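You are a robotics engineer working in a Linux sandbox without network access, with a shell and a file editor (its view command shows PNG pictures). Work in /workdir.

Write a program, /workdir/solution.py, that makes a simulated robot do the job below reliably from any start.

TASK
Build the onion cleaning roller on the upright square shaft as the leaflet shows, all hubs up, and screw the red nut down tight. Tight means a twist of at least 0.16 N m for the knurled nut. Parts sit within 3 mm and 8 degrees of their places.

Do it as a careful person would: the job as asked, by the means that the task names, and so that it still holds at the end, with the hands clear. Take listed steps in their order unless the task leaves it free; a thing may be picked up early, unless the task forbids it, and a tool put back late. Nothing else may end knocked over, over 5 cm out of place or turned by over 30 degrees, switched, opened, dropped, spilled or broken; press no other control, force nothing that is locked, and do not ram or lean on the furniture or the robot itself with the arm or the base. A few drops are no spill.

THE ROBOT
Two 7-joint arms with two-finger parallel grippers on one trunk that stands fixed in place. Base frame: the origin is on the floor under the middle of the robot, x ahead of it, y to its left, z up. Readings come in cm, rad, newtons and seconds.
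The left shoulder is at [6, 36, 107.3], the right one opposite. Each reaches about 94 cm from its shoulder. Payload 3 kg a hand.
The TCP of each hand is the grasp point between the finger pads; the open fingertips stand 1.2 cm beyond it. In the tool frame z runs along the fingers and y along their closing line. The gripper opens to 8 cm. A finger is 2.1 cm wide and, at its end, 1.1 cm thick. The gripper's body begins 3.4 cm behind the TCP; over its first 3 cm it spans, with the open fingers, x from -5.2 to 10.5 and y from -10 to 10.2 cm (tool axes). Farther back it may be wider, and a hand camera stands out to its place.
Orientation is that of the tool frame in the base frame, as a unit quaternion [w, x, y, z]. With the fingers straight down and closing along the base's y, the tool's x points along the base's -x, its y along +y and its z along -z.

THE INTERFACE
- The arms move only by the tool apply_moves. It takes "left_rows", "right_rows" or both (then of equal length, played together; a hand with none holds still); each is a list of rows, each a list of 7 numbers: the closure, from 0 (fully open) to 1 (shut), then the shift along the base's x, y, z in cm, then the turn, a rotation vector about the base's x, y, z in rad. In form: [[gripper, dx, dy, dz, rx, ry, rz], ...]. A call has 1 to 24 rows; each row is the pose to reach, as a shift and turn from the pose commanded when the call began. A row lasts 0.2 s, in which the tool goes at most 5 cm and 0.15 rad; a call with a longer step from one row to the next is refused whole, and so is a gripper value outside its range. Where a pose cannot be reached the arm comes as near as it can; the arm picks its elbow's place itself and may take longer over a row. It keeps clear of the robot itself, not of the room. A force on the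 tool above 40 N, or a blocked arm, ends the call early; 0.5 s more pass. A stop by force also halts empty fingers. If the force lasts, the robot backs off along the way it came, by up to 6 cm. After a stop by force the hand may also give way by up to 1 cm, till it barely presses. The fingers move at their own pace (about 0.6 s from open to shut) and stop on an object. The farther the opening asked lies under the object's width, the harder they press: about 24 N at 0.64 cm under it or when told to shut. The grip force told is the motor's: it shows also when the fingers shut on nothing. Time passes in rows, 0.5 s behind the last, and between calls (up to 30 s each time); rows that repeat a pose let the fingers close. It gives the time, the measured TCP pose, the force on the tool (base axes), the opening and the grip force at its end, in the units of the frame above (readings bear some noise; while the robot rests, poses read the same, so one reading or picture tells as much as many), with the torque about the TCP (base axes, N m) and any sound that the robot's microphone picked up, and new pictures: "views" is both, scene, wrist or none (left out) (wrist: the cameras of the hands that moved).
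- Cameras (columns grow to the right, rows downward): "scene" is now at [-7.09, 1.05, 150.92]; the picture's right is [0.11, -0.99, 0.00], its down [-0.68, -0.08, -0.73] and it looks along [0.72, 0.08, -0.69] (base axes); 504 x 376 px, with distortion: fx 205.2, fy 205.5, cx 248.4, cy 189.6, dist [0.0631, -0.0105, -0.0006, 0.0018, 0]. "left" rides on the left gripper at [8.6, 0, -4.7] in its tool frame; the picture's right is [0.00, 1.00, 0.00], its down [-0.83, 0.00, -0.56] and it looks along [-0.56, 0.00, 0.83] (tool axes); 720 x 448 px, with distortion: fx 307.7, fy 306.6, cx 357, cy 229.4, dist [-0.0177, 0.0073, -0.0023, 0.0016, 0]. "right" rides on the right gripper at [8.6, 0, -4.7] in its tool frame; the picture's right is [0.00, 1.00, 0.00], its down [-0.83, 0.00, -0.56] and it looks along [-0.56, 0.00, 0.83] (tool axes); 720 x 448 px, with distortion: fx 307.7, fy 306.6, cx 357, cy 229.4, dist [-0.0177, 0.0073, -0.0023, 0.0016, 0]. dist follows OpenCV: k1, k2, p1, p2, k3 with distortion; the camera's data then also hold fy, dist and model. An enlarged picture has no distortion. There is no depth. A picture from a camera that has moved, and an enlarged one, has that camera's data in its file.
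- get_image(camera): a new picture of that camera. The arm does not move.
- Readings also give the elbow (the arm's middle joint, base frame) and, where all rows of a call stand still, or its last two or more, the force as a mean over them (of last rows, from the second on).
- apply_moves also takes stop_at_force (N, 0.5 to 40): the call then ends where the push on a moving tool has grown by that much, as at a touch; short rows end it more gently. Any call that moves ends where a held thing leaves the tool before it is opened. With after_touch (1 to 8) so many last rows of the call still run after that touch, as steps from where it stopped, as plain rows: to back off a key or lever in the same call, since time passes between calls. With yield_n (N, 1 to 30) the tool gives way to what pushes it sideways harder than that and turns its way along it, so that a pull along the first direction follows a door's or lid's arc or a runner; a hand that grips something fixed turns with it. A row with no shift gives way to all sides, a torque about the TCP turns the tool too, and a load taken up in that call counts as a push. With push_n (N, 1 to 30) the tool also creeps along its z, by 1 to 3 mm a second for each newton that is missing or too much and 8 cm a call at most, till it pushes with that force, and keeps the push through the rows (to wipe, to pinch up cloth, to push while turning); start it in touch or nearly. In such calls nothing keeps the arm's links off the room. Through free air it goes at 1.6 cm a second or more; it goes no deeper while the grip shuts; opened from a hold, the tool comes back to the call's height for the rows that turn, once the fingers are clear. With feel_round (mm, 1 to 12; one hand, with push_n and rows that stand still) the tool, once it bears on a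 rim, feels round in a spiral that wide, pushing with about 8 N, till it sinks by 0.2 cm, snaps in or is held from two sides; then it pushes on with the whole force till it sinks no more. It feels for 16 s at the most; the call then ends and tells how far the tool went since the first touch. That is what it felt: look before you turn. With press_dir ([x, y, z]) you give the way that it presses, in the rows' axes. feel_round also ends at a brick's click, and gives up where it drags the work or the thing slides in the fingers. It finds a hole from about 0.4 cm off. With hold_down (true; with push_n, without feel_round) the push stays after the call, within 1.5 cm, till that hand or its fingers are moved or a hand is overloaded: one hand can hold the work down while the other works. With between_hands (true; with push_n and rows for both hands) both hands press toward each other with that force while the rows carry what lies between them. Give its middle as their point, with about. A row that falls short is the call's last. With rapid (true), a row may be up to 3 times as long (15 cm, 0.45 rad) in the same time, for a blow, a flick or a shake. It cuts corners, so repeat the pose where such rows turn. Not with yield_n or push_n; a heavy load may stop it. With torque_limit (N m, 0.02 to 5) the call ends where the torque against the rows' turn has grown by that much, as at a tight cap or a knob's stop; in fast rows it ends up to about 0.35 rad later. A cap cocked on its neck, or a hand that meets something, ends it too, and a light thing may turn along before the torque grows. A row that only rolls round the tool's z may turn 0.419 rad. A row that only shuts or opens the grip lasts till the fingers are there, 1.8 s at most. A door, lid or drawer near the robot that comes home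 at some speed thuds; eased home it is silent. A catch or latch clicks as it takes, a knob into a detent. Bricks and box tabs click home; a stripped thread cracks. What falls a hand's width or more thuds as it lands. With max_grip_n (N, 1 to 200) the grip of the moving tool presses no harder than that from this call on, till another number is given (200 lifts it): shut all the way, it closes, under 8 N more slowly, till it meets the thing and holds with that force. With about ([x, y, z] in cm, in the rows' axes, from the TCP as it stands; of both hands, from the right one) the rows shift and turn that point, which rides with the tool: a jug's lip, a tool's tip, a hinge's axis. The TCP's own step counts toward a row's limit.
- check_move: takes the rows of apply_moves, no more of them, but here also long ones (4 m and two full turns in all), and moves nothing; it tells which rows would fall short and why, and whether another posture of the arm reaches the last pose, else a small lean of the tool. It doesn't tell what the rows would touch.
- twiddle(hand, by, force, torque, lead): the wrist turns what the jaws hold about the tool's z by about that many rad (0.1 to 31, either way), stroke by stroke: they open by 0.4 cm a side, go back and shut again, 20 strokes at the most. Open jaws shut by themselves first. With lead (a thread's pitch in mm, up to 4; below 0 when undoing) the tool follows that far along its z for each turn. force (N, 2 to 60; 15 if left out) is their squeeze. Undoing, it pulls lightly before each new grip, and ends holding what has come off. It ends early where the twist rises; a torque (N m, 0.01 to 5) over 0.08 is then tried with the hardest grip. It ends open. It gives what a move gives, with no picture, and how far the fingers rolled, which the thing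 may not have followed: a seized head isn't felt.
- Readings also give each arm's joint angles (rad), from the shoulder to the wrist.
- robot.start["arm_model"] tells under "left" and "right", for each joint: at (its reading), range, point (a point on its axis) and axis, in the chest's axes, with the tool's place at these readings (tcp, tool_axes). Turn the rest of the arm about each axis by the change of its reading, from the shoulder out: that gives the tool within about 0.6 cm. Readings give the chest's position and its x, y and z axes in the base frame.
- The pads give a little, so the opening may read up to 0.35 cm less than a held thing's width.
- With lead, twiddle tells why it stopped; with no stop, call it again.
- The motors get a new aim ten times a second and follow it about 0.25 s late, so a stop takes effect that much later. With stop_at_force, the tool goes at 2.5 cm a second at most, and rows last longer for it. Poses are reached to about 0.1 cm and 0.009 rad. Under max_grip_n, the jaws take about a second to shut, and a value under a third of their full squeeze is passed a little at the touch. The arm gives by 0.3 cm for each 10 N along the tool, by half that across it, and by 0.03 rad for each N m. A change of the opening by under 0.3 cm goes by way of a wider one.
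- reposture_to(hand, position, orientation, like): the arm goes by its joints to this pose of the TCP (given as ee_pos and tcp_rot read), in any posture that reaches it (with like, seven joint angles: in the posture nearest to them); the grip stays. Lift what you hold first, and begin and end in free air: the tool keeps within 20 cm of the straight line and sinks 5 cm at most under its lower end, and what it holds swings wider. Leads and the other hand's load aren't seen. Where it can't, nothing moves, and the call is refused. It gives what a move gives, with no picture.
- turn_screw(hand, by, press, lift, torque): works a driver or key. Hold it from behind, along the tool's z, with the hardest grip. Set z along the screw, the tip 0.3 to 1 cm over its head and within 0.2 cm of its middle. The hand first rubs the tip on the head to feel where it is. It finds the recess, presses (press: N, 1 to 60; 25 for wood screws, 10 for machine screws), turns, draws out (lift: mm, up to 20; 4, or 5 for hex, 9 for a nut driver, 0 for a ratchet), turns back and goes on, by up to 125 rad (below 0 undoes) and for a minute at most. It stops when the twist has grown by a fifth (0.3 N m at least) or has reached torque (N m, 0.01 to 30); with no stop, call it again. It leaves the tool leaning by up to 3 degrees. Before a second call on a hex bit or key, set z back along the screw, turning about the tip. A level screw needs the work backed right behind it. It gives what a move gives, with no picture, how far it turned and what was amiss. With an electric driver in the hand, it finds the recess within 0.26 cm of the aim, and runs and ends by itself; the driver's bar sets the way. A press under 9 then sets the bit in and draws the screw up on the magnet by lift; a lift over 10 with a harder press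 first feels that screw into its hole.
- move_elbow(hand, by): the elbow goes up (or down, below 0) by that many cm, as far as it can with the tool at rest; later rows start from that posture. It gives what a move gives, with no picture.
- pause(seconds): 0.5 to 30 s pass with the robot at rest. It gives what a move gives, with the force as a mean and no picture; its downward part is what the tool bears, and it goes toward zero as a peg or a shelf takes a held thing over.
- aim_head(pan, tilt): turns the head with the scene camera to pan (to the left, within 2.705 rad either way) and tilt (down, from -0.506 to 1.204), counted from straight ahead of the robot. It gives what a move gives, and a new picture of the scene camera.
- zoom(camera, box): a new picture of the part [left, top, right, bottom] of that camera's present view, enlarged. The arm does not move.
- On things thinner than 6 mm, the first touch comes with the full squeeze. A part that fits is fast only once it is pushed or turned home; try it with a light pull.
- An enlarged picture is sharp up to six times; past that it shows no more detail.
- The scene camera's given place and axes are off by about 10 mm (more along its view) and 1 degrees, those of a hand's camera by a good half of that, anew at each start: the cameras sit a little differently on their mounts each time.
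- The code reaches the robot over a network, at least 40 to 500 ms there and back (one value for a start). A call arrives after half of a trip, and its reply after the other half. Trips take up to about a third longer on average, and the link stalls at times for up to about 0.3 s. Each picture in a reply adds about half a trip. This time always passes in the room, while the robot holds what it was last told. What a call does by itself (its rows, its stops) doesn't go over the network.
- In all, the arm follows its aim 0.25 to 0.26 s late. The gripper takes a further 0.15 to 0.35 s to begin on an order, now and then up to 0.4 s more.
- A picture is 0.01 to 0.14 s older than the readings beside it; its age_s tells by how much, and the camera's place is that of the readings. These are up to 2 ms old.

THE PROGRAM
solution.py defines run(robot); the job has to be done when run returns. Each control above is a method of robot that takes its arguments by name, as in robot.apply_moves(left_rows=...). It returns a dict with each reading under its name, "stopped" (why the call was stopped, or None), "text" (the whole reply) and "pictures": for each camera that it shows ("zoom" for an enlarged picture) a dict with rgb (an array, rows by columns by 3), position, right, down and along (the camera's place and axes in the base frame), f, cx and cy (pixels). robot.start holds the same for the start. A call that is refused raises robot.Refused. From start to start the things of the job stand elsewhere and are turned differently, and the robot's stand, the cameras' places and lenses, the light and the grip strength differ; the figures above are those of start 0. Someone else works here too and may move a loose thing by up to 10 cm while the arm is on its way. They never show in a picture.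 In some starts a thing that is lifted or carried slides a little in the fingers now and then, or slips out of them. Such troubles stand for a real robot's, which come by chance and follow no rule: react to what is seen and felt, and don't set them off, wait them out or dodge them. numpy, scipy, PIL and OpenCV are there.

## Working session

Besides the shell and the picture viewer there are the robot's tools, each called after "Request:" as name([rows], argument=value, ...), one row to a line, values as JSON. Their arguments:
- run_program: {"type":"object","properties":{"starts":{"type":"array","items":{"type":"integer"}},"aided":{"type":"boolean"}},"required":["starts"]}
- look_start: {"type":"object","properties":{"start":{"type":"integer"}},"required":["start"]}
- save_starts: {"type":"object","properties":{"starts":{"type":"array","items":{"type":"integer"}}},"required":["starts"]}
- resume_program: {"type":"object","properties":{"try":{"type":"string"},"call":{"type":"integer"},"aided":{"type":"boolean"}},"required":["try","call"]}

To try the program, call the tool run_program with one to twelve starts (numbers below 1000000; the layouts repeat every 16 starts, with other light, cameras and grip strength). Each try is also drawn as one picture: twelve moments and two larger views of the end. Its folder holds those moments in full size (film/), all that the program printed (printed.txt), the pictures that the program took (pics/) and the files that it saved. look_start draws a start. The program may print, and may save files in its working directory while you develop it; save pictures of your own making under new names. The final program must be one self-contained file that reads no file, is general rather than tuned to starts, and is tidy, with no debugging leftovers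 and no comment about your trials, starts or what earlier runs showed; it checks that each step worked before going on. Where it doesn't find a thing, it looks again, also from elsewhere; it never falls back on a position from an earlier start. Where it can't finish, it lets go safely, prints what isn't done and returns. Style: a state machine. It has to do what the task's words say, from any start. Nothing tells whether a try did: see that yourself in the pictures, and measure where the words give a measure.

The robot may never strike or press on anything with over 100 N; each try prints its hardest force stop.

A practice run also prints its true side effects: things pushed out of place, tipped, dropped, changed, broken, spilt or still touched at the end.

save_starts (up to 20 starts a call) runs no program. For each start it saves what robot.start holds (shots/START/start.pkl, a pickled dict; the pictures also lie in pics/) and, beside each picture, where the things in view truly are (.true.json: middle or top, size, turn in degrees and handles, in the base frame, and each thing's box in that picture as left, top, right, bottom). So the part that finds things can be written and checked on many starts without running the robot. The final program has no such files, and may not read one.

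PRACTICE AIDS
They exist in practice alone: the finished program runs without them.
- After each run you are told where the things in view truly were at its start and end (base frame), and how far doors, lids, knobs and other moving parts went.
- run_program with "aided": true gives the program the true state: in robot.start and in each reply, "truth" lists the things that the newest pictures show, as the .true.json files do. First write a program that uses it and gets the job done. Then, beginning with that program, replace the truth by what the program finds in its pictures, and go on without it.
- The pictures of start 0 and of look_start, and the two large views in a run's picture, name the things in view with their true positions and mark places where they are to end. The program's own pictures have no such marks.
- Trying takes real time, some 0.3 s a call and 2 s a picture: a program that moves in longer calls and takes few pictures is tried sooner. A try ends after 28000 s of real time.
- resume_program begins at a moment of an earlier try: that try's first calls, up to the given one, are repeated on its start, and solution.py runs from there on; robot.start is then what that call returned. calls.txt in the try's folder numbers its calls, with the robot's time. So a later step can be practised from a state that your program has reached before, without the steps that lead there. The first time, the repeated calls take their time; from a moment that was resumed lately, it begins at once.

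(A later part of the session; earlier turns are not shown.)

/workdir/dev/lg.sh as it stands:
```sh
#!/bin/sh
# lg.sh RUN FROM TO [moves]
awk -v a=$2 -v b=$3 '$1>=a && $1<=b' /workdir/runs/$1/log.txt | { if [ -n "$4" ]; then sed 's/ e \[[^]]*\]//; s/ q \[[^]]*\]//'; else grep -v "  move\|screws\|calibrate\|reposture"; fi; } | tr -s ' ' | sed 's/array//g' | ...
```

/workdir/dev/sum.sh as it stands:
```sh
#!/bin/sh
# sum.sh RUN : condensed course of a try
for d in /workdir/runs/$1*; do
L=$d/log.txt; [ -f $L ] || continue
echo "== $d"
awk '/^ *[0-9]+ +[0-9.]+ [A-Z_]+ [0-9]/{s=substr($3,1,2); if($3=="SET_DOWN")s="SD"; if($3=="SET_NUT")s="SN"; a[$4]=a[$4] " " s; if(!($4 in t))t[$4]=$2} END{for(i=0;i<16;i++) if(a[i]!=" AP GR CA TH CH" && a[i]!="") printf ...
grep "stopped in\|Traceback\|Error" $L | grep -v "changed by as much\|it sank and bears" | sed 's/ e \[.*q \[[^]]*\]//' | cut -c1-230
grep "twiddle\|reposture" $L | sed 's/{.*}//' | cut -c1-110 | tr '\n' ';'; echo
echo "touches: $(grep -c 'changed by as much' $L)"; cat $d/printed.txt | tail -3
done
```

Request:
run_program(starts=[238,254,270,286,302,318])

```text
start 238: the program ran to its end; ended at 1099 s after 324 calls; force stops 0; side effects: none; picture: runs/039_start238/film.png
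truly, at the start (base frame, cm): ball bearing middle [62.8, -30.9, 74.6], turned -138.0 degrees; end flange middle [54.2, -25.4, 74.6], turned -162.0 degrees; blue star middle [77.7, -13.8, 74.9], turned -171.0 degrees; white spacer middle [54.5, -15.1, 74.5], turned 172.0 degrees; yellow star middle [90.2, -11.4, 74.9], turned -164.0 degrees; white spacer middle [48.1, -10.7, 74.5], turned 163.0 degrees; blue star middle [91.9, -25.3, 74.9], turned -162.0 degrees; white spacer middle [40.9, -8.5, 74.5], turned -168.0 degrees; yellow star middle [92.8, -43.6, 74.9], turned -179.0 degrees; white spacer middle [31.8, -10.9, 74.5], turned 169.0 degrees; blue star middle [80.9, -28.7, 74.9], turned 180.0 degrees; end flange middle [44.2, -27.2, 74.6], turned -161.0 degrees; ball bearing middle [44.0, -17.8, 74.6], turned -173.0 degrees; white spacer middle [37.4, -17.7, 74.5], turned 169.0 degrees; drive pulley middle [33.9, -38.4, 74.8], turned 167.0 degrees; knurled nut middle [36.0, -25.7, 74.8], turned -6.0 degrees
truly, at the end (base frame, cm): ball bearing middle [64.0, -17.5, 77.0], turned -115.0 degrees; end flange middle [64.0, -17.5, 78.2], turned -179.0 degrees; blue star middle [64.0, -17.5, 79.8], turned 180.0 degrees; white spacer middle [64.0, -17.5, 81.2], turned 172.0 degrees; yellow star middle [64.0, -17.5, 82.7], turned 180.0 degrees; white spacer middle [64.0, -17.5, 84.1], turned 163.0 degrees; blue star middle [64.0, -17.5, 91.3], turned -90.0 degrees; yellow star middle [64.0, -17.5, 88.4], turned 180.0 degrees; blue star middle [64.0, -17.5, 85.5], turned -180.0 degrees; end flange middle [64.0, -17.5, 92.8], turned -180.0 degrees; ball bearing middle [64.0, -17.5, 94.1], turned -173.0 degrees; white spacer middle [64.0, -17.5, 89.9], turned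 -168.0 degrees; drive pulley middle [64.0, -17.5, 96.6], turned 180.0 degrees; knurled nut middle [64.0, -17.5, 98.2], turned -48.0 degrees; leaflet middle [65.1, -47.1, 87.3], turned 175.0 degrees
calls 324 sim 1098.9 real 830 cpu 201

start 254: the program ran to its end; ended at 1183 s after 355 calls; force stops 0; side effects: none; picture: runs/039_start254/film.png
truly, at the start (base frame, cm): ball bearing middle [62.8, -30.9, 74.6], turned -138.0 degrees; end flange middle [54.2, -25.4, 74.6], turned -162.0 degrees; blue star middle [77.7, -13.8, 74.9], turned -171.0 degrees; white spacer middle [54.5, -15.1, 74.5], turned 172.0 degrees; yellow star middle [90.2, -11.4, 74.9], turned -164.0 degrees; white spacer middle [48.1, -10.7, 74.5], turned 163.0 degrees; blue star middle [91.9, -25.3, 74.9], turned -162.0 degrees; white spacer middle [40.9, -8.5, 74.5], turned -168.0 degrees; yellow star middle [92.8, -43.6, 74.9], turned -179.0 degrees; white spacer middle [31.8, -10.9, 74.5], turned 169.0 degrees; blue star middle [80.9, -28.7, 74.9], turned 180.0 degrees; end flange middle [44.2, -27.2, 74.6], turned -161.0 degrees; ball bearing middle [44.0, -17.8, 74.6], turned -173.0 degrees; white spacer middle [37.4, -17.7, 74.5], turned 169.0 degrees; drive pulley middle [33.9, -38.4, 74.8], turned 167.0 degrees; knurled nut middle [36.0, -25.7, 74.8], turned -6.0 degrees
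truly, at the end (base frame, cm): ball bearing middle [64.0, -17.5, 77.0], turned -115.0 degrees; end flange middle [64.0, -17.5, 78.2], turned 180.0 degrees; blue star middle [64.0, -17.5, 79.8], turned 180.0 degrees; white spacer middle [64.0, -17.5, 81.2], turned -153.0 degrees; yellow star middle [64.0, -17.5, 82.7], turned 180.0 degrees; white spacer middle [63.9, -17.5, 84.1], turned 165.0 degrees; blue star middle [64.0, -17.5, 91.3], turned -90.0 degrees; yellow star middle [64.0, -17.5, 88.4], turned 180.0 degrees; blue star middle [64.0, -17.5, 85.5], turned 180.0 degrees; end flange middle [64.0, -17.5, 92.8], turned 179.0 degrees; ball bearing middle [64.0, -17.5, 94.1], turned -173.0 degrees; drive pulley middle [64.0, -17.5, 96.6], turned -180.0 degrees; knurled nut middle [64.0, -17.5, 98.2], turned -48.0 degrees; leaflet middle [65.1, -47.4, 87.3], turned 175.0 degrees
calls 355 sim 1182.8 real 895 cpu 210

start 270: the program ran to its end; ended at 1226 s after 384 calls; force stops 0; side effects: none; picture: runs/039_start270/film.png
truly, at the start (base frame, cm): ball bearing middle [62.8, -30.9, 74.6], turned -138.0 degrees; end flange middle [54.2, -25.4, 74.6], turned -162.0 degrees; blue star middle [77.7, -13.8, 74.9], turned -171.0 degrees; white spacer middle [54.5, -15.1, 74.5], turned 172.0 degrees; yellow star middle [90.2, -11.4, 74.9], turned -164.0 degrees; white spacer middle [48.1, -10.7, 74.5], turned 163.0 degrees; blue star middle [91.9, -25.3, 74.9], turned -162.0 degrees; white spacer middle [40.9, -8.5, 74.5], turned -168.0 degrees; yellow star middle [92.8, -43.6, 74.9], turned -179.0 degrees; white spacer middle [31.8, -10.9, 74.5], turned 169.0 degrees; blue star middle [80.9, -28.7, 74.9], turned 180.0 degrees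; end flange middle [44.2, -27.2, 74.6], turned -161.0 degrees; ball bearing middle [44.0, -17.8, 74.6], turned -173.0 degrees; white spacer middle [37.4, -17.7, 74.5], turned 169.0 degrees; drive pulley middle [33.9, -38.4, 74.8], turned 167.0 degrees; knurled nut middle [36.0, -25.7, 74.8], turned -6.0 degrees
truly, at the end (base frame, cm): ball bearing middle [64.0, -17.5, 77.0], turned -107.0 degrees; end flange middle [64.0, -17.5, 78.2], turned 180.0 degrees; blue star middle [64.0, -17.5, 79.8], turned 180.0 degrees; white spacer middle [64.0, -17.5, 81.2], turned 173.0 degrees; yellow star middle [64.0, -17.5, 82.7], turned -180.0 degrees; white spacer middle [64.0, -17.5, 84.1], turned 164.0 degrees; blue star middle [64.0, -17.5, 91.3], turned -90.0 degrees; white spacer middle [64.1, -17.5, 87.0], turned 165.0 degrees; yellow star middle [64.0, -17.5, 88.4], turned 180.0 degrees; white spacer middle [64.0, -17.5, 95.2], turned 147.0 degrees; blue star middle [64.0, -17.5, 85.5], turned 180.0 degrees; end flange middle [64.0, -17.5, 92.8], turned 180.0 degrees; ball bearing middle [64.0, -17.5, 94.1], turned -172.0 degrees; white spacer middle [64.0, -17.5, 89.9], turned -164.0 degrees; drive pulley middle [64.0, -17.5, 96.6], turned -180.0 degrees; knurled nut middle [64.0, -17.5, 98.2], turned -60.0 degrees
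calls 384 sim 1226.3 real 932 cpu 203

start 286: the program ran to its end; ended at 1035 s after 337 calls; force stops 0; side effects: none; picture: runs/039_start286/film.png
truly, at the start (base frame, cm): ball bearing middle [62.8, -30.9, 74.6], turned -138.0 degrees; end flange middle [54.2, -25.4, 74.6], turned -162.0 degrees; blue star middle [77.7, -13.8, 74.9], turned -171.0 degrees; white spacer middle [54.5, -15.1, 74.5], turned 172.0 degrees; yellow star middle [90.2, -11.4, 74.9], turned -164.0 degrees; white spacer middle [48.1, -10.7, 74.5], turned 163.0 degrees; blue star middle [91.9, -25.3, 74.9], turned -162.0 degrees; white spacer middle [40.9, -8.5, 74.5], turned -168.0 degrees; yellow star middle [92.8, -43.6, 74.9], turned -179.0 degrees; white spacer middle [31.8, -10.9, 74.5], turned 169.0 degrees; blue star middle [80.9, -28.7, 74.9], turned 180.0 degrees; end flange middle [44.2, -27.2, 74.6], turned -161.0 degrees; ball bearing middle [44.0, -17.8, 74.6], turned -173.0 degrees; white spacer middle [37.4, -17.7, 74.5], turned 169.0 degrees; drive pulley middle [33.9, -38.4, 74.8], turned 167.0 degrees; knurled nut middle [36.0, -25.7, 74.8], turned -6.0 degrees
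truly, at the end (base frame, cm): ball bearing middle [64.0, -17.4, 77.0], turned -133.0 degrees; end flange middle [64.0, -17.5, 78.2], turned -180.0 degrees; blue star middle [64.0, -17.5, 79.8], turned 180.0 degrees; white spacer middle [64.0, -17.6, 81.2], turned 169.0 degrees; yellow star middle [64.0, -17.5, 82.7], turned 180.0 degrees; white spacer middle [64.0, -17.5, 84.1], turned 164.0 degrees; blue star middle [64.0, -17.5, 91.3], turned -90.0 degrees; yellow star middle [64.0, -17.5, 88.4], turned -180.0 degrees; blue star middle [64.0, -17.5, 85.5], turned 180.0 degrees; end flange middle [64.0, -17.5, 92.8], turned -180.0 degrees; ball bearing middle [64.0, -17.5, 94.1], turned -172.0 degrees; drive pulley middle [64.0, -17.5, 96.6], turned -180.0 degrees; knurled nut middle [64.0, -17.5, 98.2], turned -48.0 degrees; leaflet middle [65.1, -47.2, 87.3], turned 175.0 degrees
calls 337 sim 1034.6 real 826 cpu 190

start 302: the program ran to its end; ended at 1092 s after 330 calls; force stops 0; side effects: none; picture: runs/039_start302/film.png
truly, at the start (base frame, cm): ball bearing middle [62.8, -30.9, 74.6], turned -138.0 degrees; end flange middle [54.2, -25.4, 74.6], turned -162.0 degrees; blue star middle [77.7, -13.8, 74.9], turned -171.0 degrees; white spacer middle [54.5, -15.1, 74.5], turned 172.0 degrees; yellow star middle [90.2, -11.4, 74.9], turned -164.0 degrees; white spacer middle [48.1, -10.7, 74.5], turned 163.0 degrees; blue star middle [91.9, -25.3, 74.9], turned -162.0 degrees; white spacer middle [40.9, -8.5, 74.5], turned -168.0 degrees; yellow star middle [92.8, -43.6, 74.9], turned -179.0 degrees; white spacer middle [31.8, -10.9, 74.5], turned 169.0 degrees; blue star middle [80.9, -28.7, 74.9], turned 180.0 degrees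; end flange middle [44.2, -27.2, 74.6], turned -161.0 degrees; ball bearing middle [44.0, -17.8, 74.6], turned -173.0 degrees; white spacer middle [37.4, -17.7, 74.5], turned 169.0 degrees; drive pulley middle [33.9, -38.4, 74.8], turned 167.0 degrees; knurled nut middle [36.0, -25.7, 74.8], turned -6.0 degrees
truly, at the end (base frame, cm): ball bearing middle [64.0, -17.5, 77.0], turned -108.0 degrees; end flange middle [64.0, -17.5, 78.2], turned -178.0 degrees; blue star middle [64.0, -17.5, 79.8], turned 179.0 degrees; white spacer middle [64.1, -17.5, 81.2], turned 172.0 degrees; yellow star middle [64.0, -17.5, 82.7], turned 180.0 degrees; white spacer middle [64.0, -17.5, 84.1], turned 164.0 degrees; blue star middle [64.0, -17.5, 91.3], turned -90.0 degrees; yellow star middle [64.0, -17.5, 88.4], turned -180.0 degrees; blue star middle [64.0, -17.5, 85.5], turned -180.0 degrees; end flange middle [64.0, -17.5, 92.8], turned 179.0 degrees; ball bearing middle [64.0, -17.5, 94.1], turned -173.0 degrees; drive pulley middle [64.0, -17.5, 96.6], turned -179.0 degrees; knurled nut middle [64.0, -17.5, 98.2], turned -51.0 degrees; leaflet middle [65.1, -47.1, 87.3], turned 175.0 degrees
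calls 330 sim 1092.4 real 846 cpu 198

start 318: the program ran to its end; ended at 1261 s after 379 calls; force stops 0; side effects: none; picture: runs/039_start318/film.png
truly, at the start (base frame, cm): ball bearing middle [62.8, -30.9, 74.6], turned -138.0 degrees; end flange middle [54.2, -25.4, 74.6], turned -162.0 degrees; blue star middle [77.7, -13.8, 74.9], turned -171.0 degrees; white spacer middle [54.5, -15.1, 74.5], turned 172.0 degrees; yellow star middle [90.2, -11.4, 74.9], turned -164.0 degrees; white spacer middle [48.1, -10.7, 74.5], turned 163.0 degrees; blue star middle [91.9, -25.3, 74.9], turned -162.0 degrees; white spacer middle [40.9, -8.5, 74.5], turned -168.0 degrees; yellow star middle [92.8, -43.6, 74.9], turned -179.0 degrees; white spacer middle [31.8, -10.9, 74.5], turned 169.0 degrees; blue star middle [80.9, -28.7, 74.9], turned 180.0 degrees; end flange middle [44.2, -27.2, 74.6], turned -161.0 degrees; ball bearing middle [44.0, -17.8, 74.6], turned -173.0 degrees; white spacer middle [37.4, -17.7, 74.5], turned 169.0 degrees; drive pulley middle [33.9, -38.4, 74.8], turned 167.0 degrees; knurled nut middle [36.0, -25.7, 74.8], turned -6.0 degrees
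truly, at the end (base frame, cm): ball bearing middle [64.0, -17.5, 77.0], turned -130.0 degrees; end flange middle [64.0, -17.5, 78.2], turned 180.0 degrees; blue star middle [64.0, -17.5, 79.8], turned -180.0 degrees; white spacer middle [64.0, -17.5, 81.2], turned 165.0 degrees; yellow star middle [64.0, -17.5, 82.7], turned 180.0 degrees; white spacer middle [64.0, -17.5, 84.1], turned 163.0 degrees; blue star middle [64.0, -17.5, 91.3], turned -90.0 degrees; white spacer middle [64.0, -17.5, 87.0], turned 166.0 degrees; yellow star middle [64.0, -17.5, 88.4], turned 180.0 degrees; blue star middle [64.0, -17.5, 85.5], turned -179.0 degrees; end flange middle [64.0, -17.5, 92.8], turned -90.0 degrees; ball bearing middle [64.0, -17.5, 94.1], turned -169.0 degrees; drive pulley middle [64.0, -17.5, 96.6], turned -180.0 degrees; knurled nut middle [64.0, -17.5, 98.2], turned 22.0 degrees; leaflet middle [65.1, -47.1, 87.3], turned 175.0 degrees
calls 379 sim 1260.9 real 1015 cpu 292
```

```bash
cd /workdir && dev/sum.sh 039 | cut -c1-420 | grep -v twiddle; for d in runs/039*; do echo $d; grep -B4 "push_n': 4" $d/log.txt | grep move | tr -s ' ' | sed 's/ e \[[^]]*\]//; s/ q \[[^]]*\]//; s/(right hand): the force on the tool//; s/; the commanded.*//' | grep "stopped\|push_n" | cut -c1-170; done
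```

```text
== /workdir/runs/039_start238
0(0): FI SU AP GR CA TH CH | 4(194): AP AP DR AP GR CA TH CH | 8(406): AP AP DR DR AP AP DR AP AP DR AP GR CA TH CH | 15(886): AP GR CA SN TI CH | 
touches: 1
calls 324 sim 1098.9 real 830 cpu 201
== /workdir/runs/039_start254
0(0): FI SU AP GR CA TH CH | 4(209): AP AP DR AP GR CA TH CH | 6(362): AP GR CA CA CH CH SU AP GR CA TH CH | 8(492): AP AP DR AP AP DR AP AP DR AP GR CA TH CH | 10(787): AP AP GR CA TH CH | 15(976): AP GR CA SN TI CH | 
 134  386.5    move right 19 {} [80.95, -29.02, 104.73] stopped in row 10 (right hand): the held thing left the tool; the commanded pose is now the measured one 
touches: 6
calls 355 sim 1182.8 real 895 cpu 210
== /workdir/runs/039_start270
0(0): FI SU AP GR CA TH CH | 4(205): AP AP DR AP GR CA TH CH | 7(393): AP GR CA TH CA TH CH | 8(442): AP AP DR AP AP DR AP AP DR AP GR CA TH CH | 10(733): AP AP GR CA TH CH | 15(925): AP AP GR CA SN CA SN CA SN CA SN CA SN CA SN CA SN CA CH TI CH | 
 369 1043.0    move right 6 {} [64.54, -17.96, 102.5] stopped in row 4 (right hand): the held thing left the tool; the commanded pose is now the measured one 
touches: 22
calls 384 sim 1226.3 real 932 cpu 203
== /workdir/runs/039_start286
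0(0): FI SU AP GR CA TH CH | 4(182): AP AP DR AP GR CA TH CH | 8(389): AP AP DR AP AP DR AP AP DR AP GR CA TH CH | 10(651): AP AP GR CA TH CH | 12(726): AP GR CA TH CA TH CH | 15(830): AP GR CA SN TI CH | 
touches: 7
calls 337 sim 1034.6 real 826 cpu 190
== /workdir/runs/039_start302
0(0): FI SU AP GR CA TH CH | 4(195): AP AP DR AP GR CA TH CH | 5(300): AP AP AP GR CA TH CH | 8(412): AP AP DR AP AP DR DR AP AP DR AP GR CA TH CH | 15(879): AP GR CA SN TI CH | 
touches: 2
calls 330 sim 1092.4 real 846 cpu 198
== /workdir/runs/039_start318
0(0): FI SU AP AP GR CA TH CH | 2(117): AP GR CA CA TH CH | 4(180): AP AP DR AP AP DR AP AP DR AP AP DR AP GR CA TH CH | 5(540): AP AP AP GR CA TH CH | 8(642): AP AP DR AP AP DR AP AP DR AP GR CA TH CH | 10(886): AP AP GR CA TH CH | 15(1052): AP GR CA SN TI CH | 
 234  749.4    move right 14 {'stop_at_force': 6} [81.48, -27.92, 82.27] stopped in row 7 (right hand): the arm was blocked; the commanded pose is now the measured one 
touches: 9
calls 379 sim 1260.9 real 1015 cpu 292
runs/039_start238
 91 259.5 move right 23 {'push_n': 4, 'press_dir': [0, 0, -1]} [79.95, -4.44, 76.35] F [1.4, 0.0, 4.4] w 7.97 
 166 484.2 move right 23 {'push_n': 4, 'press_dir': [0, 0, -1]} [85.17, -25.82, 76.64] F [-0.1, -1.0, 4.2] w 8.0 
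 182 561.4 move right 18 {'push_n': 4, 'press_dir': [0, 0, -1]} [93.88, -37.48, 79.23] F [-0.9, -1.0, 3.1] w 7.96 
 198 633.6 move right 23 {'push_n': 4, 'press_dir': [0, 0, -1]} [87.3, -31.85, 79.2] F [0.5, -0.8, 3.2] w 7.98 
runs/039_start254
 95 284.5 move right 23 {'push_n': 4, 'press_dir': [0, 0, -1]} [80.1, -11.42, 79.25] F [1.5, -0.4, 4.9] w 7.94 
 190 557.5 move right 18 {'push_n': 4, 'press_dir': [0, 0, -1]} [93.95, -37.26, 79.21] F [-0.9, -1.2, 3.0] w 7.92 
 206 629.0 move right 18 {'push_n': 4, 'press_dir': [0, 0, -1]} [88.56, -35.01, 79.16] F [0.8, -0.4, 5.0] w 7.9 
 221 693.0 move right 8 {'stop_at_force': 3} [86.08, -31.0, 77.08] F [0.1, -0.1, -0.8] w 8.01 stopped in row 5  changed by as much as was asked
 222 695.1 move right 5 {'stop_at_force': 3} [86.14, -30.94, 76.7] F [0.0, 0.0, -0.7] w 8.01 stopped in row 5  changed by as much as was asked
 224 702.0 move right 23 {'push_n': 4, 'press_dir': [0, 0, -1]} [79.25, -27.01, 76.32] F [0.8, -0.7, 4.2] w 8.01 
runs/039_start270
 93 276.6 move right 23 {'push_n': 4, 'press_dir': [0, 0, -1]} [80.08, -11.45, 79.22] F [0.3, -0.4, 3.8] w 7.88 
 175 509.9 move right 18 {'push_n': 4, 'press_dir': [0, 0, -1]} [94.04, -37.16, 79.24] F [-0.5, -0.8, 3.9] w 7.97 
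 191 576.3 move right 18 {'push_n': 4, 'press_dir': [0, 0, -1]} [85.49, -28.28, 76.12] F [0.5, -1.4, 5.5] w 8.0 
 206 641.7 move right 8 {'stop_at_force': 3} [84.83, -30.96, 76.65] F [0.7, 0.6, 0.1] w 8.0 stopped in row 8  changed by as much as was asked
 207 643.1 move right 3 {'stop_at_force': 3} [84.86, -30.99, 76.68] F [-0.2, 0.5, 0.9] w 8.0 stopped in row 3  changed by as much as was asked
 208 644.4 move right 3 {'stop_at_force': 3} [84.9, -31.01, 76.67] F [-0.8, 0.3, 0.5] w 8.0 stopped in row 3  changed by as much as was asked
 209 649.8 move right 23 {'push_n': 4, 'press_dir': [0, 0, -1]} [78.01, -27.04, 76.59] F [1.7, 0.0, 4.0] w 8.0 
runs/039_start286
 94 256.7 move right 23 {'push_n': 4, 'press_dir': [0, 0, -1]} [80.2, -11.52, 79.25] F [0.7, 0.4, 3.5] w 7.93 
 167 452.8 move right 18 {'push_n': 4, 'press_dir': [0, 0, -1]} [94.11, -37.25, 79.2] F [-1.1, -1.3, 3.1] w 7.93 
 183 514.8 move right 18 {'push_n': 4, 'press_dir': [0, 0, -1]} [85.4, -28.5, 76.15] F [0.4, -0.5, 3.2] w 7.99 
 199 579.5 move right 23 {'push_n': 4, 'press_dir': [0, 0, -1]} [78.27, -27.17, 76.2] F [0.9, 0.1, 3.6] w 8.0 
runs/039_start302
 91 259.2 move right 23 {'push_n': 4, 'press_dir': [0, 0, -1]} [79.76, -4.36, 76.35] F [0.2, -0.6, 2.8] w 7.98 
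 167 472.0 move right 23 {'push_n': 4, 'press_dir': [0, 0, -1]} [90.77, -34.87, 79.23] F [0.3, -0.9, 3.9] w 7.97 
 185 550.4 move right 23 {'push_n': 4, 'press_dir': [0, 0, -1]} [87.37, -22.64, 80.01] F [1.3, 0.1, 3.3] w 7.95 
 200 617.7 move right 7 {'stop_at_force': 3} [92.44, -37.8, 80.04] F [0.1, -0.5, 1.6] w 7.99 stopped in row 7  changed by as much as was asked
 201 623.0 move right 23 {'push_n': 4, 'press_dir': [0, 0, -1]} [87.32, -31.71, 80.06] F [1.2, -0.3, 3.9] w 7.97 
runs/039_start318
 92 248.4 move right 23 {'push_n': 4, 'press_dir': [0, 0, -1]} [79.52, -11.64, 78.81] F [0.2, 0.8, 0.6] w 7.97 
 107 326.5 move right 7 {'stop_at_force': 3} [87.39, -13.09, 79.48] F [0.1, 1.0, -0.2] w 7.97 stopped in row 7  changed by as much as was asked
 108 327.6 move right 3 {'stop_at_force': 3} [87.4, -13.09, 79.46] F [0.3, -0.6, 0.5] w 7.97 stopped in row 3  changed by as much as was asked
 109 328.7 move right 3 {'stop_at_force': 3} [87.41, -13.06, 79.46] F [0.4, -0.3, -0.4] w 7.97 stopped in row 2  changed by as much as was asked
 110 333.8 move right 23 {'push_n': 4, 'press_dir': [0, 0, -1]} [79.53, -11.7, 78.93] F [0.5, 0.4, 0.5] w 7.97 
 125 409.6 move right 8 {'stop_at_force': 3} [87.34, -15.86, 79.48] F [-0.2, -0.1, -0.5] w 7.97 stopped in row 8  changed by as much as was asked
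 126 410.8 move right 3 {'stop_at_force': 3} [87.37, -15.85, 79.47] F [-0.5, -0.1, 0.0] w 7.97 stopped in row 3  changed by as much as was asked
 127 411.9 move right 3 {'stop_at_force': 3} [87.39, -15.84, 79.47] F [-0.4, -0.9, -0.1] w 7.97 stopped in row 3  changed by as much as was asked
 128 417.0 move right 23 {'push_n': 4, 'press_dir': [0, 0, -1]} [79.52, -14.43, 79.38] F [1.6, -0.8, 4.8] w 7.97 
 144 500.3 move right 23 {'push_n': 4, 'press_dir': [0, 0, -1]} [80.26, -11.45, 79.27] F [1.2, 0.0, 2.8] w 7.96 
 220 692.9 move right 8 {'stop_at_force': 3} [93.8, -42.43, 79.24] F [0.4, 0.2, 0.3] w 7.96 stopped in row 8  changed by as much as was asked
 221 698.0 move right 23 {'push_n': 4, 'press_dir': [0, 0, -1]} [91.09, -34.99, 79.23] F [-1.3, -1.6, 3.2] w 7.89 
 250 814.6 move right 23 {'push_n': 4, 'press_dir': [0, 0, -1]} [81.66, -27.83, 76.97] F [0.4, -1.6, 5.1] w 7.97 
```

```bash
cd /workdir && grep -n "SET_NUT" runs/039_start270/log.txt | head -2; W=260 dev/lg.sh 039_start270 312 384 m | grep -v "plan\|parts" | sed 's/(right hand): the force on the tool//; s/; the commanded.*//'
```

```text
575: 333  955.7 SET_NUT 15 knurled nut
585: 339  968.2 SET_NUT 15 knurled nut
 312 903.6 move right 5 {} [34.62, -38.56, 78.07] F [-0.1, -0.6, 0.4] w 6.65 
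 313 906.0 move right 8 {'stop_at_force': 6} [34.07, -38.24, 75.71] F [-0.1, -0.3, 0.8] w 6.65 
 314 907.9 move right 1 {} [34.07, -38.25, 75.73] F [-0.5, -0.2, -0.2] w 5.11 
 315 909.5 move right 4 {} [34.89, -38.6, 79.05] F [0.0, -0.2, -1.3] w 5.11 
 315 909.5 CARRY 14 drive pulley
 316 914.8 move right 22 {} [64.3, -17.45, 102.62] F [-0.1, 0.1, -0.3] w 5.11 
 317 914.8 fit drive pulley place [ 64.23 -17.42 100.83] moved [0.03 0.02 0.13] turn [-0.28 -1.03 1.45] score 0.66 1.0
 317 914.8 THREAD 14 drive pulley
 318 918.1 move right 4 {} [64.27, -17.52, 101.8] F [-0.7, 0.6, 0.0] w 5.11 
 319 920.0 move right 6 {'stop_at_force': 6} [64.19, -17.5, 99.54] F [-0.1, -0.2, -0.7] w 5.11 
 320 922.4 move right 8 {'stop_at_force': 8} [64.21, -17.46, 97.81] F [-0.6, -1.1, -0.8] w 5.11 
 321 923.8 move right 1 {} [64.21, -17.46, 97.82] F [-0.5, -0.6, -0.3] w 6.6 
 321 923.8 CHECK 14 drive pulley
 322 925.6 move right 5 {} [64.13, -17.39, 105.5] F [-1.0, 0.1, 0.5] w 6.6 
 323 925.6 fit drive pulley place [ 63.99 -17.42 95.86] moved [-0.06 -0. -0.28] turn [ 0. 0. -0.3] score 0.75 1.0
 323 925.6 colour 1.0
 323 925.6 APPROACH 15 knurled nut
 324 931.9 move right 17 {} [39.01, -25.41, 82.25] F [-0.2, 0.0, 0.1] w 4.57 
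 325 931.9 fit knurled nut place [ 36.26 -26.49 74.04] moved [ 0.31 -0.84 0. ] turn [0. 0. 0.] score 0.06 1.1
 325 931.9 fit knurled nut place [ 35.87 -24.33 74.18] moved [-0.07 1.32 -0.46] turn [ 9.12 22.83 0. ] score 0.07 0.9
 325 931.9 APPROACH 15 knurled nut
 326 940.5 move right 21 {} [34.59, -29.24, 81.38] F [-0.1, 0.4, 0.9] w 4.57 
 327 940.5 fit knurled nut place [ 29.92 -30.61 74.04] moved [0.16 0.03 0. ] turn [0. 0. 0.] score 0.77 1.0
 327 940.5 GRIP 15 knurled nut
 328 944.4 move right 5 {} [31.83, -30.17, 78.0] F [0.2, -0.6, 0.0] w 4.57 
 329 946.7 move right 8 {'stop_at_force': 6} [30.31, -30.63, 76.12] F [-0.2, -0.3, 0.8] w 4.57 
 330 948.7 move right 1 {} [30.3, -30.63, 76.11] F [0.9, -0.3, 0.3] w 3.07 
 331 950.3 move right 4 {} [32.57, -29.93, 78.82] F [-0.6, -0.4, -0.5] w 3.07 
 331 950.3 CARRY 15 knurled nut
 332 955.7 move right 22 {} [64.21, -17.78, 103.03] F [-0.7, -0.4, -0.2] w 3.07 
 333 955.7 fit knurled nut place [ 63.92 -17.29 101.3 ] moved [-0.15 0.19 0.61] turn [-0.39 0.23 0.39] score 0.66 1.2
 333 955.7 SET_NUT 15 knurled nut
 334 959.2 move right 4 {} [64.37, -17.84, 101.62] F [0.7, 0.5, -0.1] w 3.07 
 335 961.8 move right 20 {'stop_at_force': 3} [64.39, -17.85, 100.85] F [-1.2, 0.3, 0.2] w 3.07 stopped in row 9  changed by as much as was asked
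 336 964.4 move right 5 {'push_n': 6, 'press_dir': [0, 0, -1], 'feel_round': 4} [64.29, -17.88, 100.26] F [-0.7, 0.4, 0.2] w 3.07 stopped in row 5 (right hand): it sank and bears again, or is held from two sides
 337 966.5 move right 6 {} [64.4, -17.88, 102.75] F [0.1, -0.2, -0.2] w 3.0 
 337 966.5 CARRY 15 knurled nut
 338 968.2 move right 4 {} [64.36, -17.94, 102.75] F [0.5, 0.5, 0.0] w 3.0 
 339 968.2 fit knurled nut place [ 64.09 -17.44 100.73] moved [-0. 0.02 -0.02] turn [-1.13 -1.37 -0.41] score 0.68 1.1
 339 968.2 SET_NUT 15 knurled nut
 340 971.5 move right 4 {} [64.39, -17.99, 101.89] F [0.4, -0.7, 0.1] w 3.0 
 341 973.9 move right 20 {'stop_at_force': 3} [64.54, -18.03, 101.15] F [0.3, 0.7, 0.2] w 3.0 stopped in row 8  changed by as much as was asked
 342 978.7 move right 5 {'push_n': 6, 'press_dir': [0, 0, -1], 'feel_round': 4} [64.31, -17.95, 100.51] F [0.1, 0.0, 0.1] w 3.0 stopped in row 5 (right hand): it sank and bears again, or is held from two sides
 343 980.8 move right 6 {} [64.52, -17.96, 102.86] F [0.7, -0.5, -0.9] w 3.0 
 343 980.8 CARRY 15 knurled nut
 344 980.8 fit knurled nut place [ 64.2 -17.44 100.88] moved [0.01 0.01 0.25] turn [ 0.32 -0.26 -0.4 ] score 0.70 0.9
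 344 980.8 SET_NUT 15 knurled nut
 345 984.0 move right 4 {} [64.43, -17.95, 101.95] F [1.2, -0.2, -0.7] w 3.0 
 346 987.5 move right 20 {'stop_at_force': 3} [64.35, -17.94, 100.56] F [-0.7, -0.3, 0.1] w 3.0 stopped in row 13  changed by as much as was asked
 347 992.3 move right 5 {'push_n': 6, 'press_dir': [0, 0, -1], 'feel_round': 4} [64.35, -17.94, 100.55] F [-1.2, -0.3, 1.6] w 3.0 stopped in row 5 (right hand): it sank and bears again, or is held from two sides
 348 994.3 move right 6 {} [64.48, -17.93, 102.89] F [-0.2, 0.6, -0.3] w 3.0 
 348 994.3 CARRY 15 knurled nut
 349 994.3 fit knurled nut place [ 64.16 -17.38 100.81] moved [0.01 0.01 0.2 ] turn [-0.22 -0.67 -0.4 ] score 0.70 0.9
 349 994.3 SET_NUT 15 knurled nut
 350 997.6 move right 4 {} [64.49, -17.93, 101.91] F [0.0, -0.6, -0.3] w 3.0 
 351 1000.2 move right 20 {'stop_at_force': 3} [64.43, -17.93, 101.15] F [-0.2, -0.1, -0.6] w 3.0 stopped in row 9  changed by as much as was asked
 352 1003.2 move right 5 {'push_n': 6, 'press_dir': [0, 0, -1], 'feel_round': 4} [64.37, -17.96, 100.58] F [0.0, 0.6, 1.1] w 2.99 stopped in row 5 (right hand): it sank and bears again, or is held from two sides
 353 1005.3 move right 6 {} [64.48, -18.07, 102.99] F [0.3, -0.5, -0.4] w 2.99 
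 353 1005.3 CARRY 15 knurled nut
 354 1007.0 move right 4 {} [64.47, -18.07, 102.99] F [-1.4, -0.3, 0.3] w 2.99 
 355 1007.0 fit knurled nut place [ 64.1 -17.47 100.81] moved [-0. 0. 0.12] turn [-0.48 -0.46 -0.07] score 0.71 1.1
 355 1007.0 SET_NUT 15 knurled nut
 356 1010.3 move right 4 {} [64.45, -18.01, 102.0] F [-0.1, -0.5, -0.3] w 2.99 
 357 1012.7 move right 20 {'stop_at_force': 3} [64.52, -17.94, 101.39] F [0.1, 0.4, 0.3] w 2.99 stopped in row 8  changed by as much as was asked
 358 1017.0 move right 5 {'push_n': 6, 'press_dir': [0, 0, -1], 'feel_round': 4} [64.38, -18.01, 100.76] F [-0.3, 0.1, 0.8] w 2.97 stopped in row 5 (right hand): it sank and bears again, or is held from two sides
 359 1019.0 move right 6 {} [64.47, -17.97, 103.09] F [0.3, 0.7, 0.5] w 3.02 
 359 1019.0 CARRY 15 knurled nut
 360 1019.0 fit knurled nut place [ 64.13 -17.39 100.77] moved [0.01 0. 0.1 ] turn [-0.1 -0.57 -0.41] score 0.73 0.9
 360 1019.0 SET_NUT 15 knurled nut
 361 1022.3 move right 4 {} [64.59, -17.98, 102.2] F [0.3, -1.0, -0.4] w 3.02 
 362 1024.8 move right 20 {'stop_at_force': 3} [64.55, -17.99, 101.51] F [0.2, -0.4, 0.2] w 3.02 stopped in row 8  changed by as much as was asked
 363 1029.6 move right 5 {'push_n': 6, 'press_dir': [0, 0, -1], 'feel_round': 4} [64.37, -17.95, 100.84] F [0.7, 0.0, 0.4] w 2.99 stopped in row 5 (right hand): it sank and bears again, or is held from two sides
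 364 1031.6 move right 6 {} [64.44, -18.04, 103.2] F [-0.4, 0.3, 0.5] w 2.99 
 364 1031.6 CARRY 15 knurled nut
 365 1031.6 fit knurled nut place [ 64.09 -17.51 100.73] moved [ 0.01 -0.04 0.11] turn [-0.36 0.22 0.42] score 0.74 1.0
 365 1031.6 SET_NUT 15 knurled nut
 366 1034.9 move right 4 {} [64.57, -17.98, 102.33] F [0.7, -0.6, 0.2] w 2.99 
 367 1037.4 move right 20 {'stop_at_force': 3} [64.58, -18.0, 101.66] F [-0.2, -0.7, 0.1] w 2.99 stopped in row 9  changed by as much as was asked
 368 1041.6 move right 5 {'push_n': 6, 'press_dir': [0, 0, -1], 'feel_round': 4} [64.38, -18.02, 100.99] F [0.0, 0.0, -0.9] w 2.99 stopped in row 5 (right hand): it sank and bears again, or is held from two sides
 369 1043.0 move right 6 {} [64.54, -17.96, 102.5] F [-0.3, -0.1, -0.5] w 0.0 stopped in row 4 (right hand): the held thing left the tool
 369 1043.0 CARRY 15 knurled nut
 370 1044.4 move right 1 {} [64.54, -17.96, 102.55] F [-0.5, 0.3, 0.0] w 4.61 
 370 1044.4 CHECK 15 knurled nut
 371 1046.0 move right 4 {} [64.51, -18.01, 105.35] F [-0.4, 0.5, 0.3] w 4.61 
 372 1049.0 move right 10 {} [64.04, -17.37, 105.54] F [-0.4, 0.2, 0.0] w 4.61 
 373 1049.0 fit knurled nut place [ 64. -17.36 98.24] moved [-0.05 0.06 0.5 ] turn [0. 0. 0.] score 0.72 1.1
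 373 1049.0 colour 1.0
 373 1049.0 TIGHTEN 15 knurled nut
 374 1051.5 move right 1 {} [64.04, -17.37, 105.54] F [0.4, -0.2, 0.8] w 4.61 
 375 1053.1 move right 4 {} [64.19, -17.37, 101.91] F [-0.3, -0.8, 0.2] w 4.61 
 376 1055.3 move right 7 {'stop_at_force': 6} [64.04, -17.45, 99.85] F [-0.8, 0.8, 0.5] w 4.61 
 377 1117.6 twiddle {'hand': 'right', 'by': 31, 'force': 25, 'torque': 0.23, 'lead': 1.25} None t: 1117.6 | fingers rolled: 16.232 | strokes: 6
 378 1180.5 twiddle {'hand': 'right', 'by': 31, 'force': 25, 'torque': 0.23, 'lead': 1.25} None t: 1180.5 | fingers rolled: 15.708 | strokes: 6
 379 1216.9 twiddle {'hand': 'right', 'by': 31, 'force': 25, 'torque': 0.23, 'lead': 1.25} the twist at the wrist rose to the torque asked for t: 1216.9 | fingers rolled: 5.568 | strokes: 4 | stopped: the twist at the wrist rose to the torque asked for
 380 1218.5 move right 1 {} [64.0, -17.51, 99.17] F [0.2, 0.5, 0.1] w 4.6 
 380 1218.5 CHECK 15 knurled nut
 381 1220.2 move right 5 {} [63.73, -17.52, 105.42] F [-0.4, -0.1, -0.4] w 4.6 
 382 1220.2 fit knurled nut place [ 63.99 -17.46 97.41] moved [-0.06 -0.04 -0.33] turn [0. 0. 0.] score 0.68 0.8
 382 1220.2 colour 1.0
 383 1224.2 move right 9 {} [54.96, -36.05, 116.45] F [0.1, -0.5, 0.5] w 4.6 
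 384 1226.3 move right 6 {} [44.07, -36.06, 116.24] F [-0.4, 0.6, -0.3] w 4.6 
```

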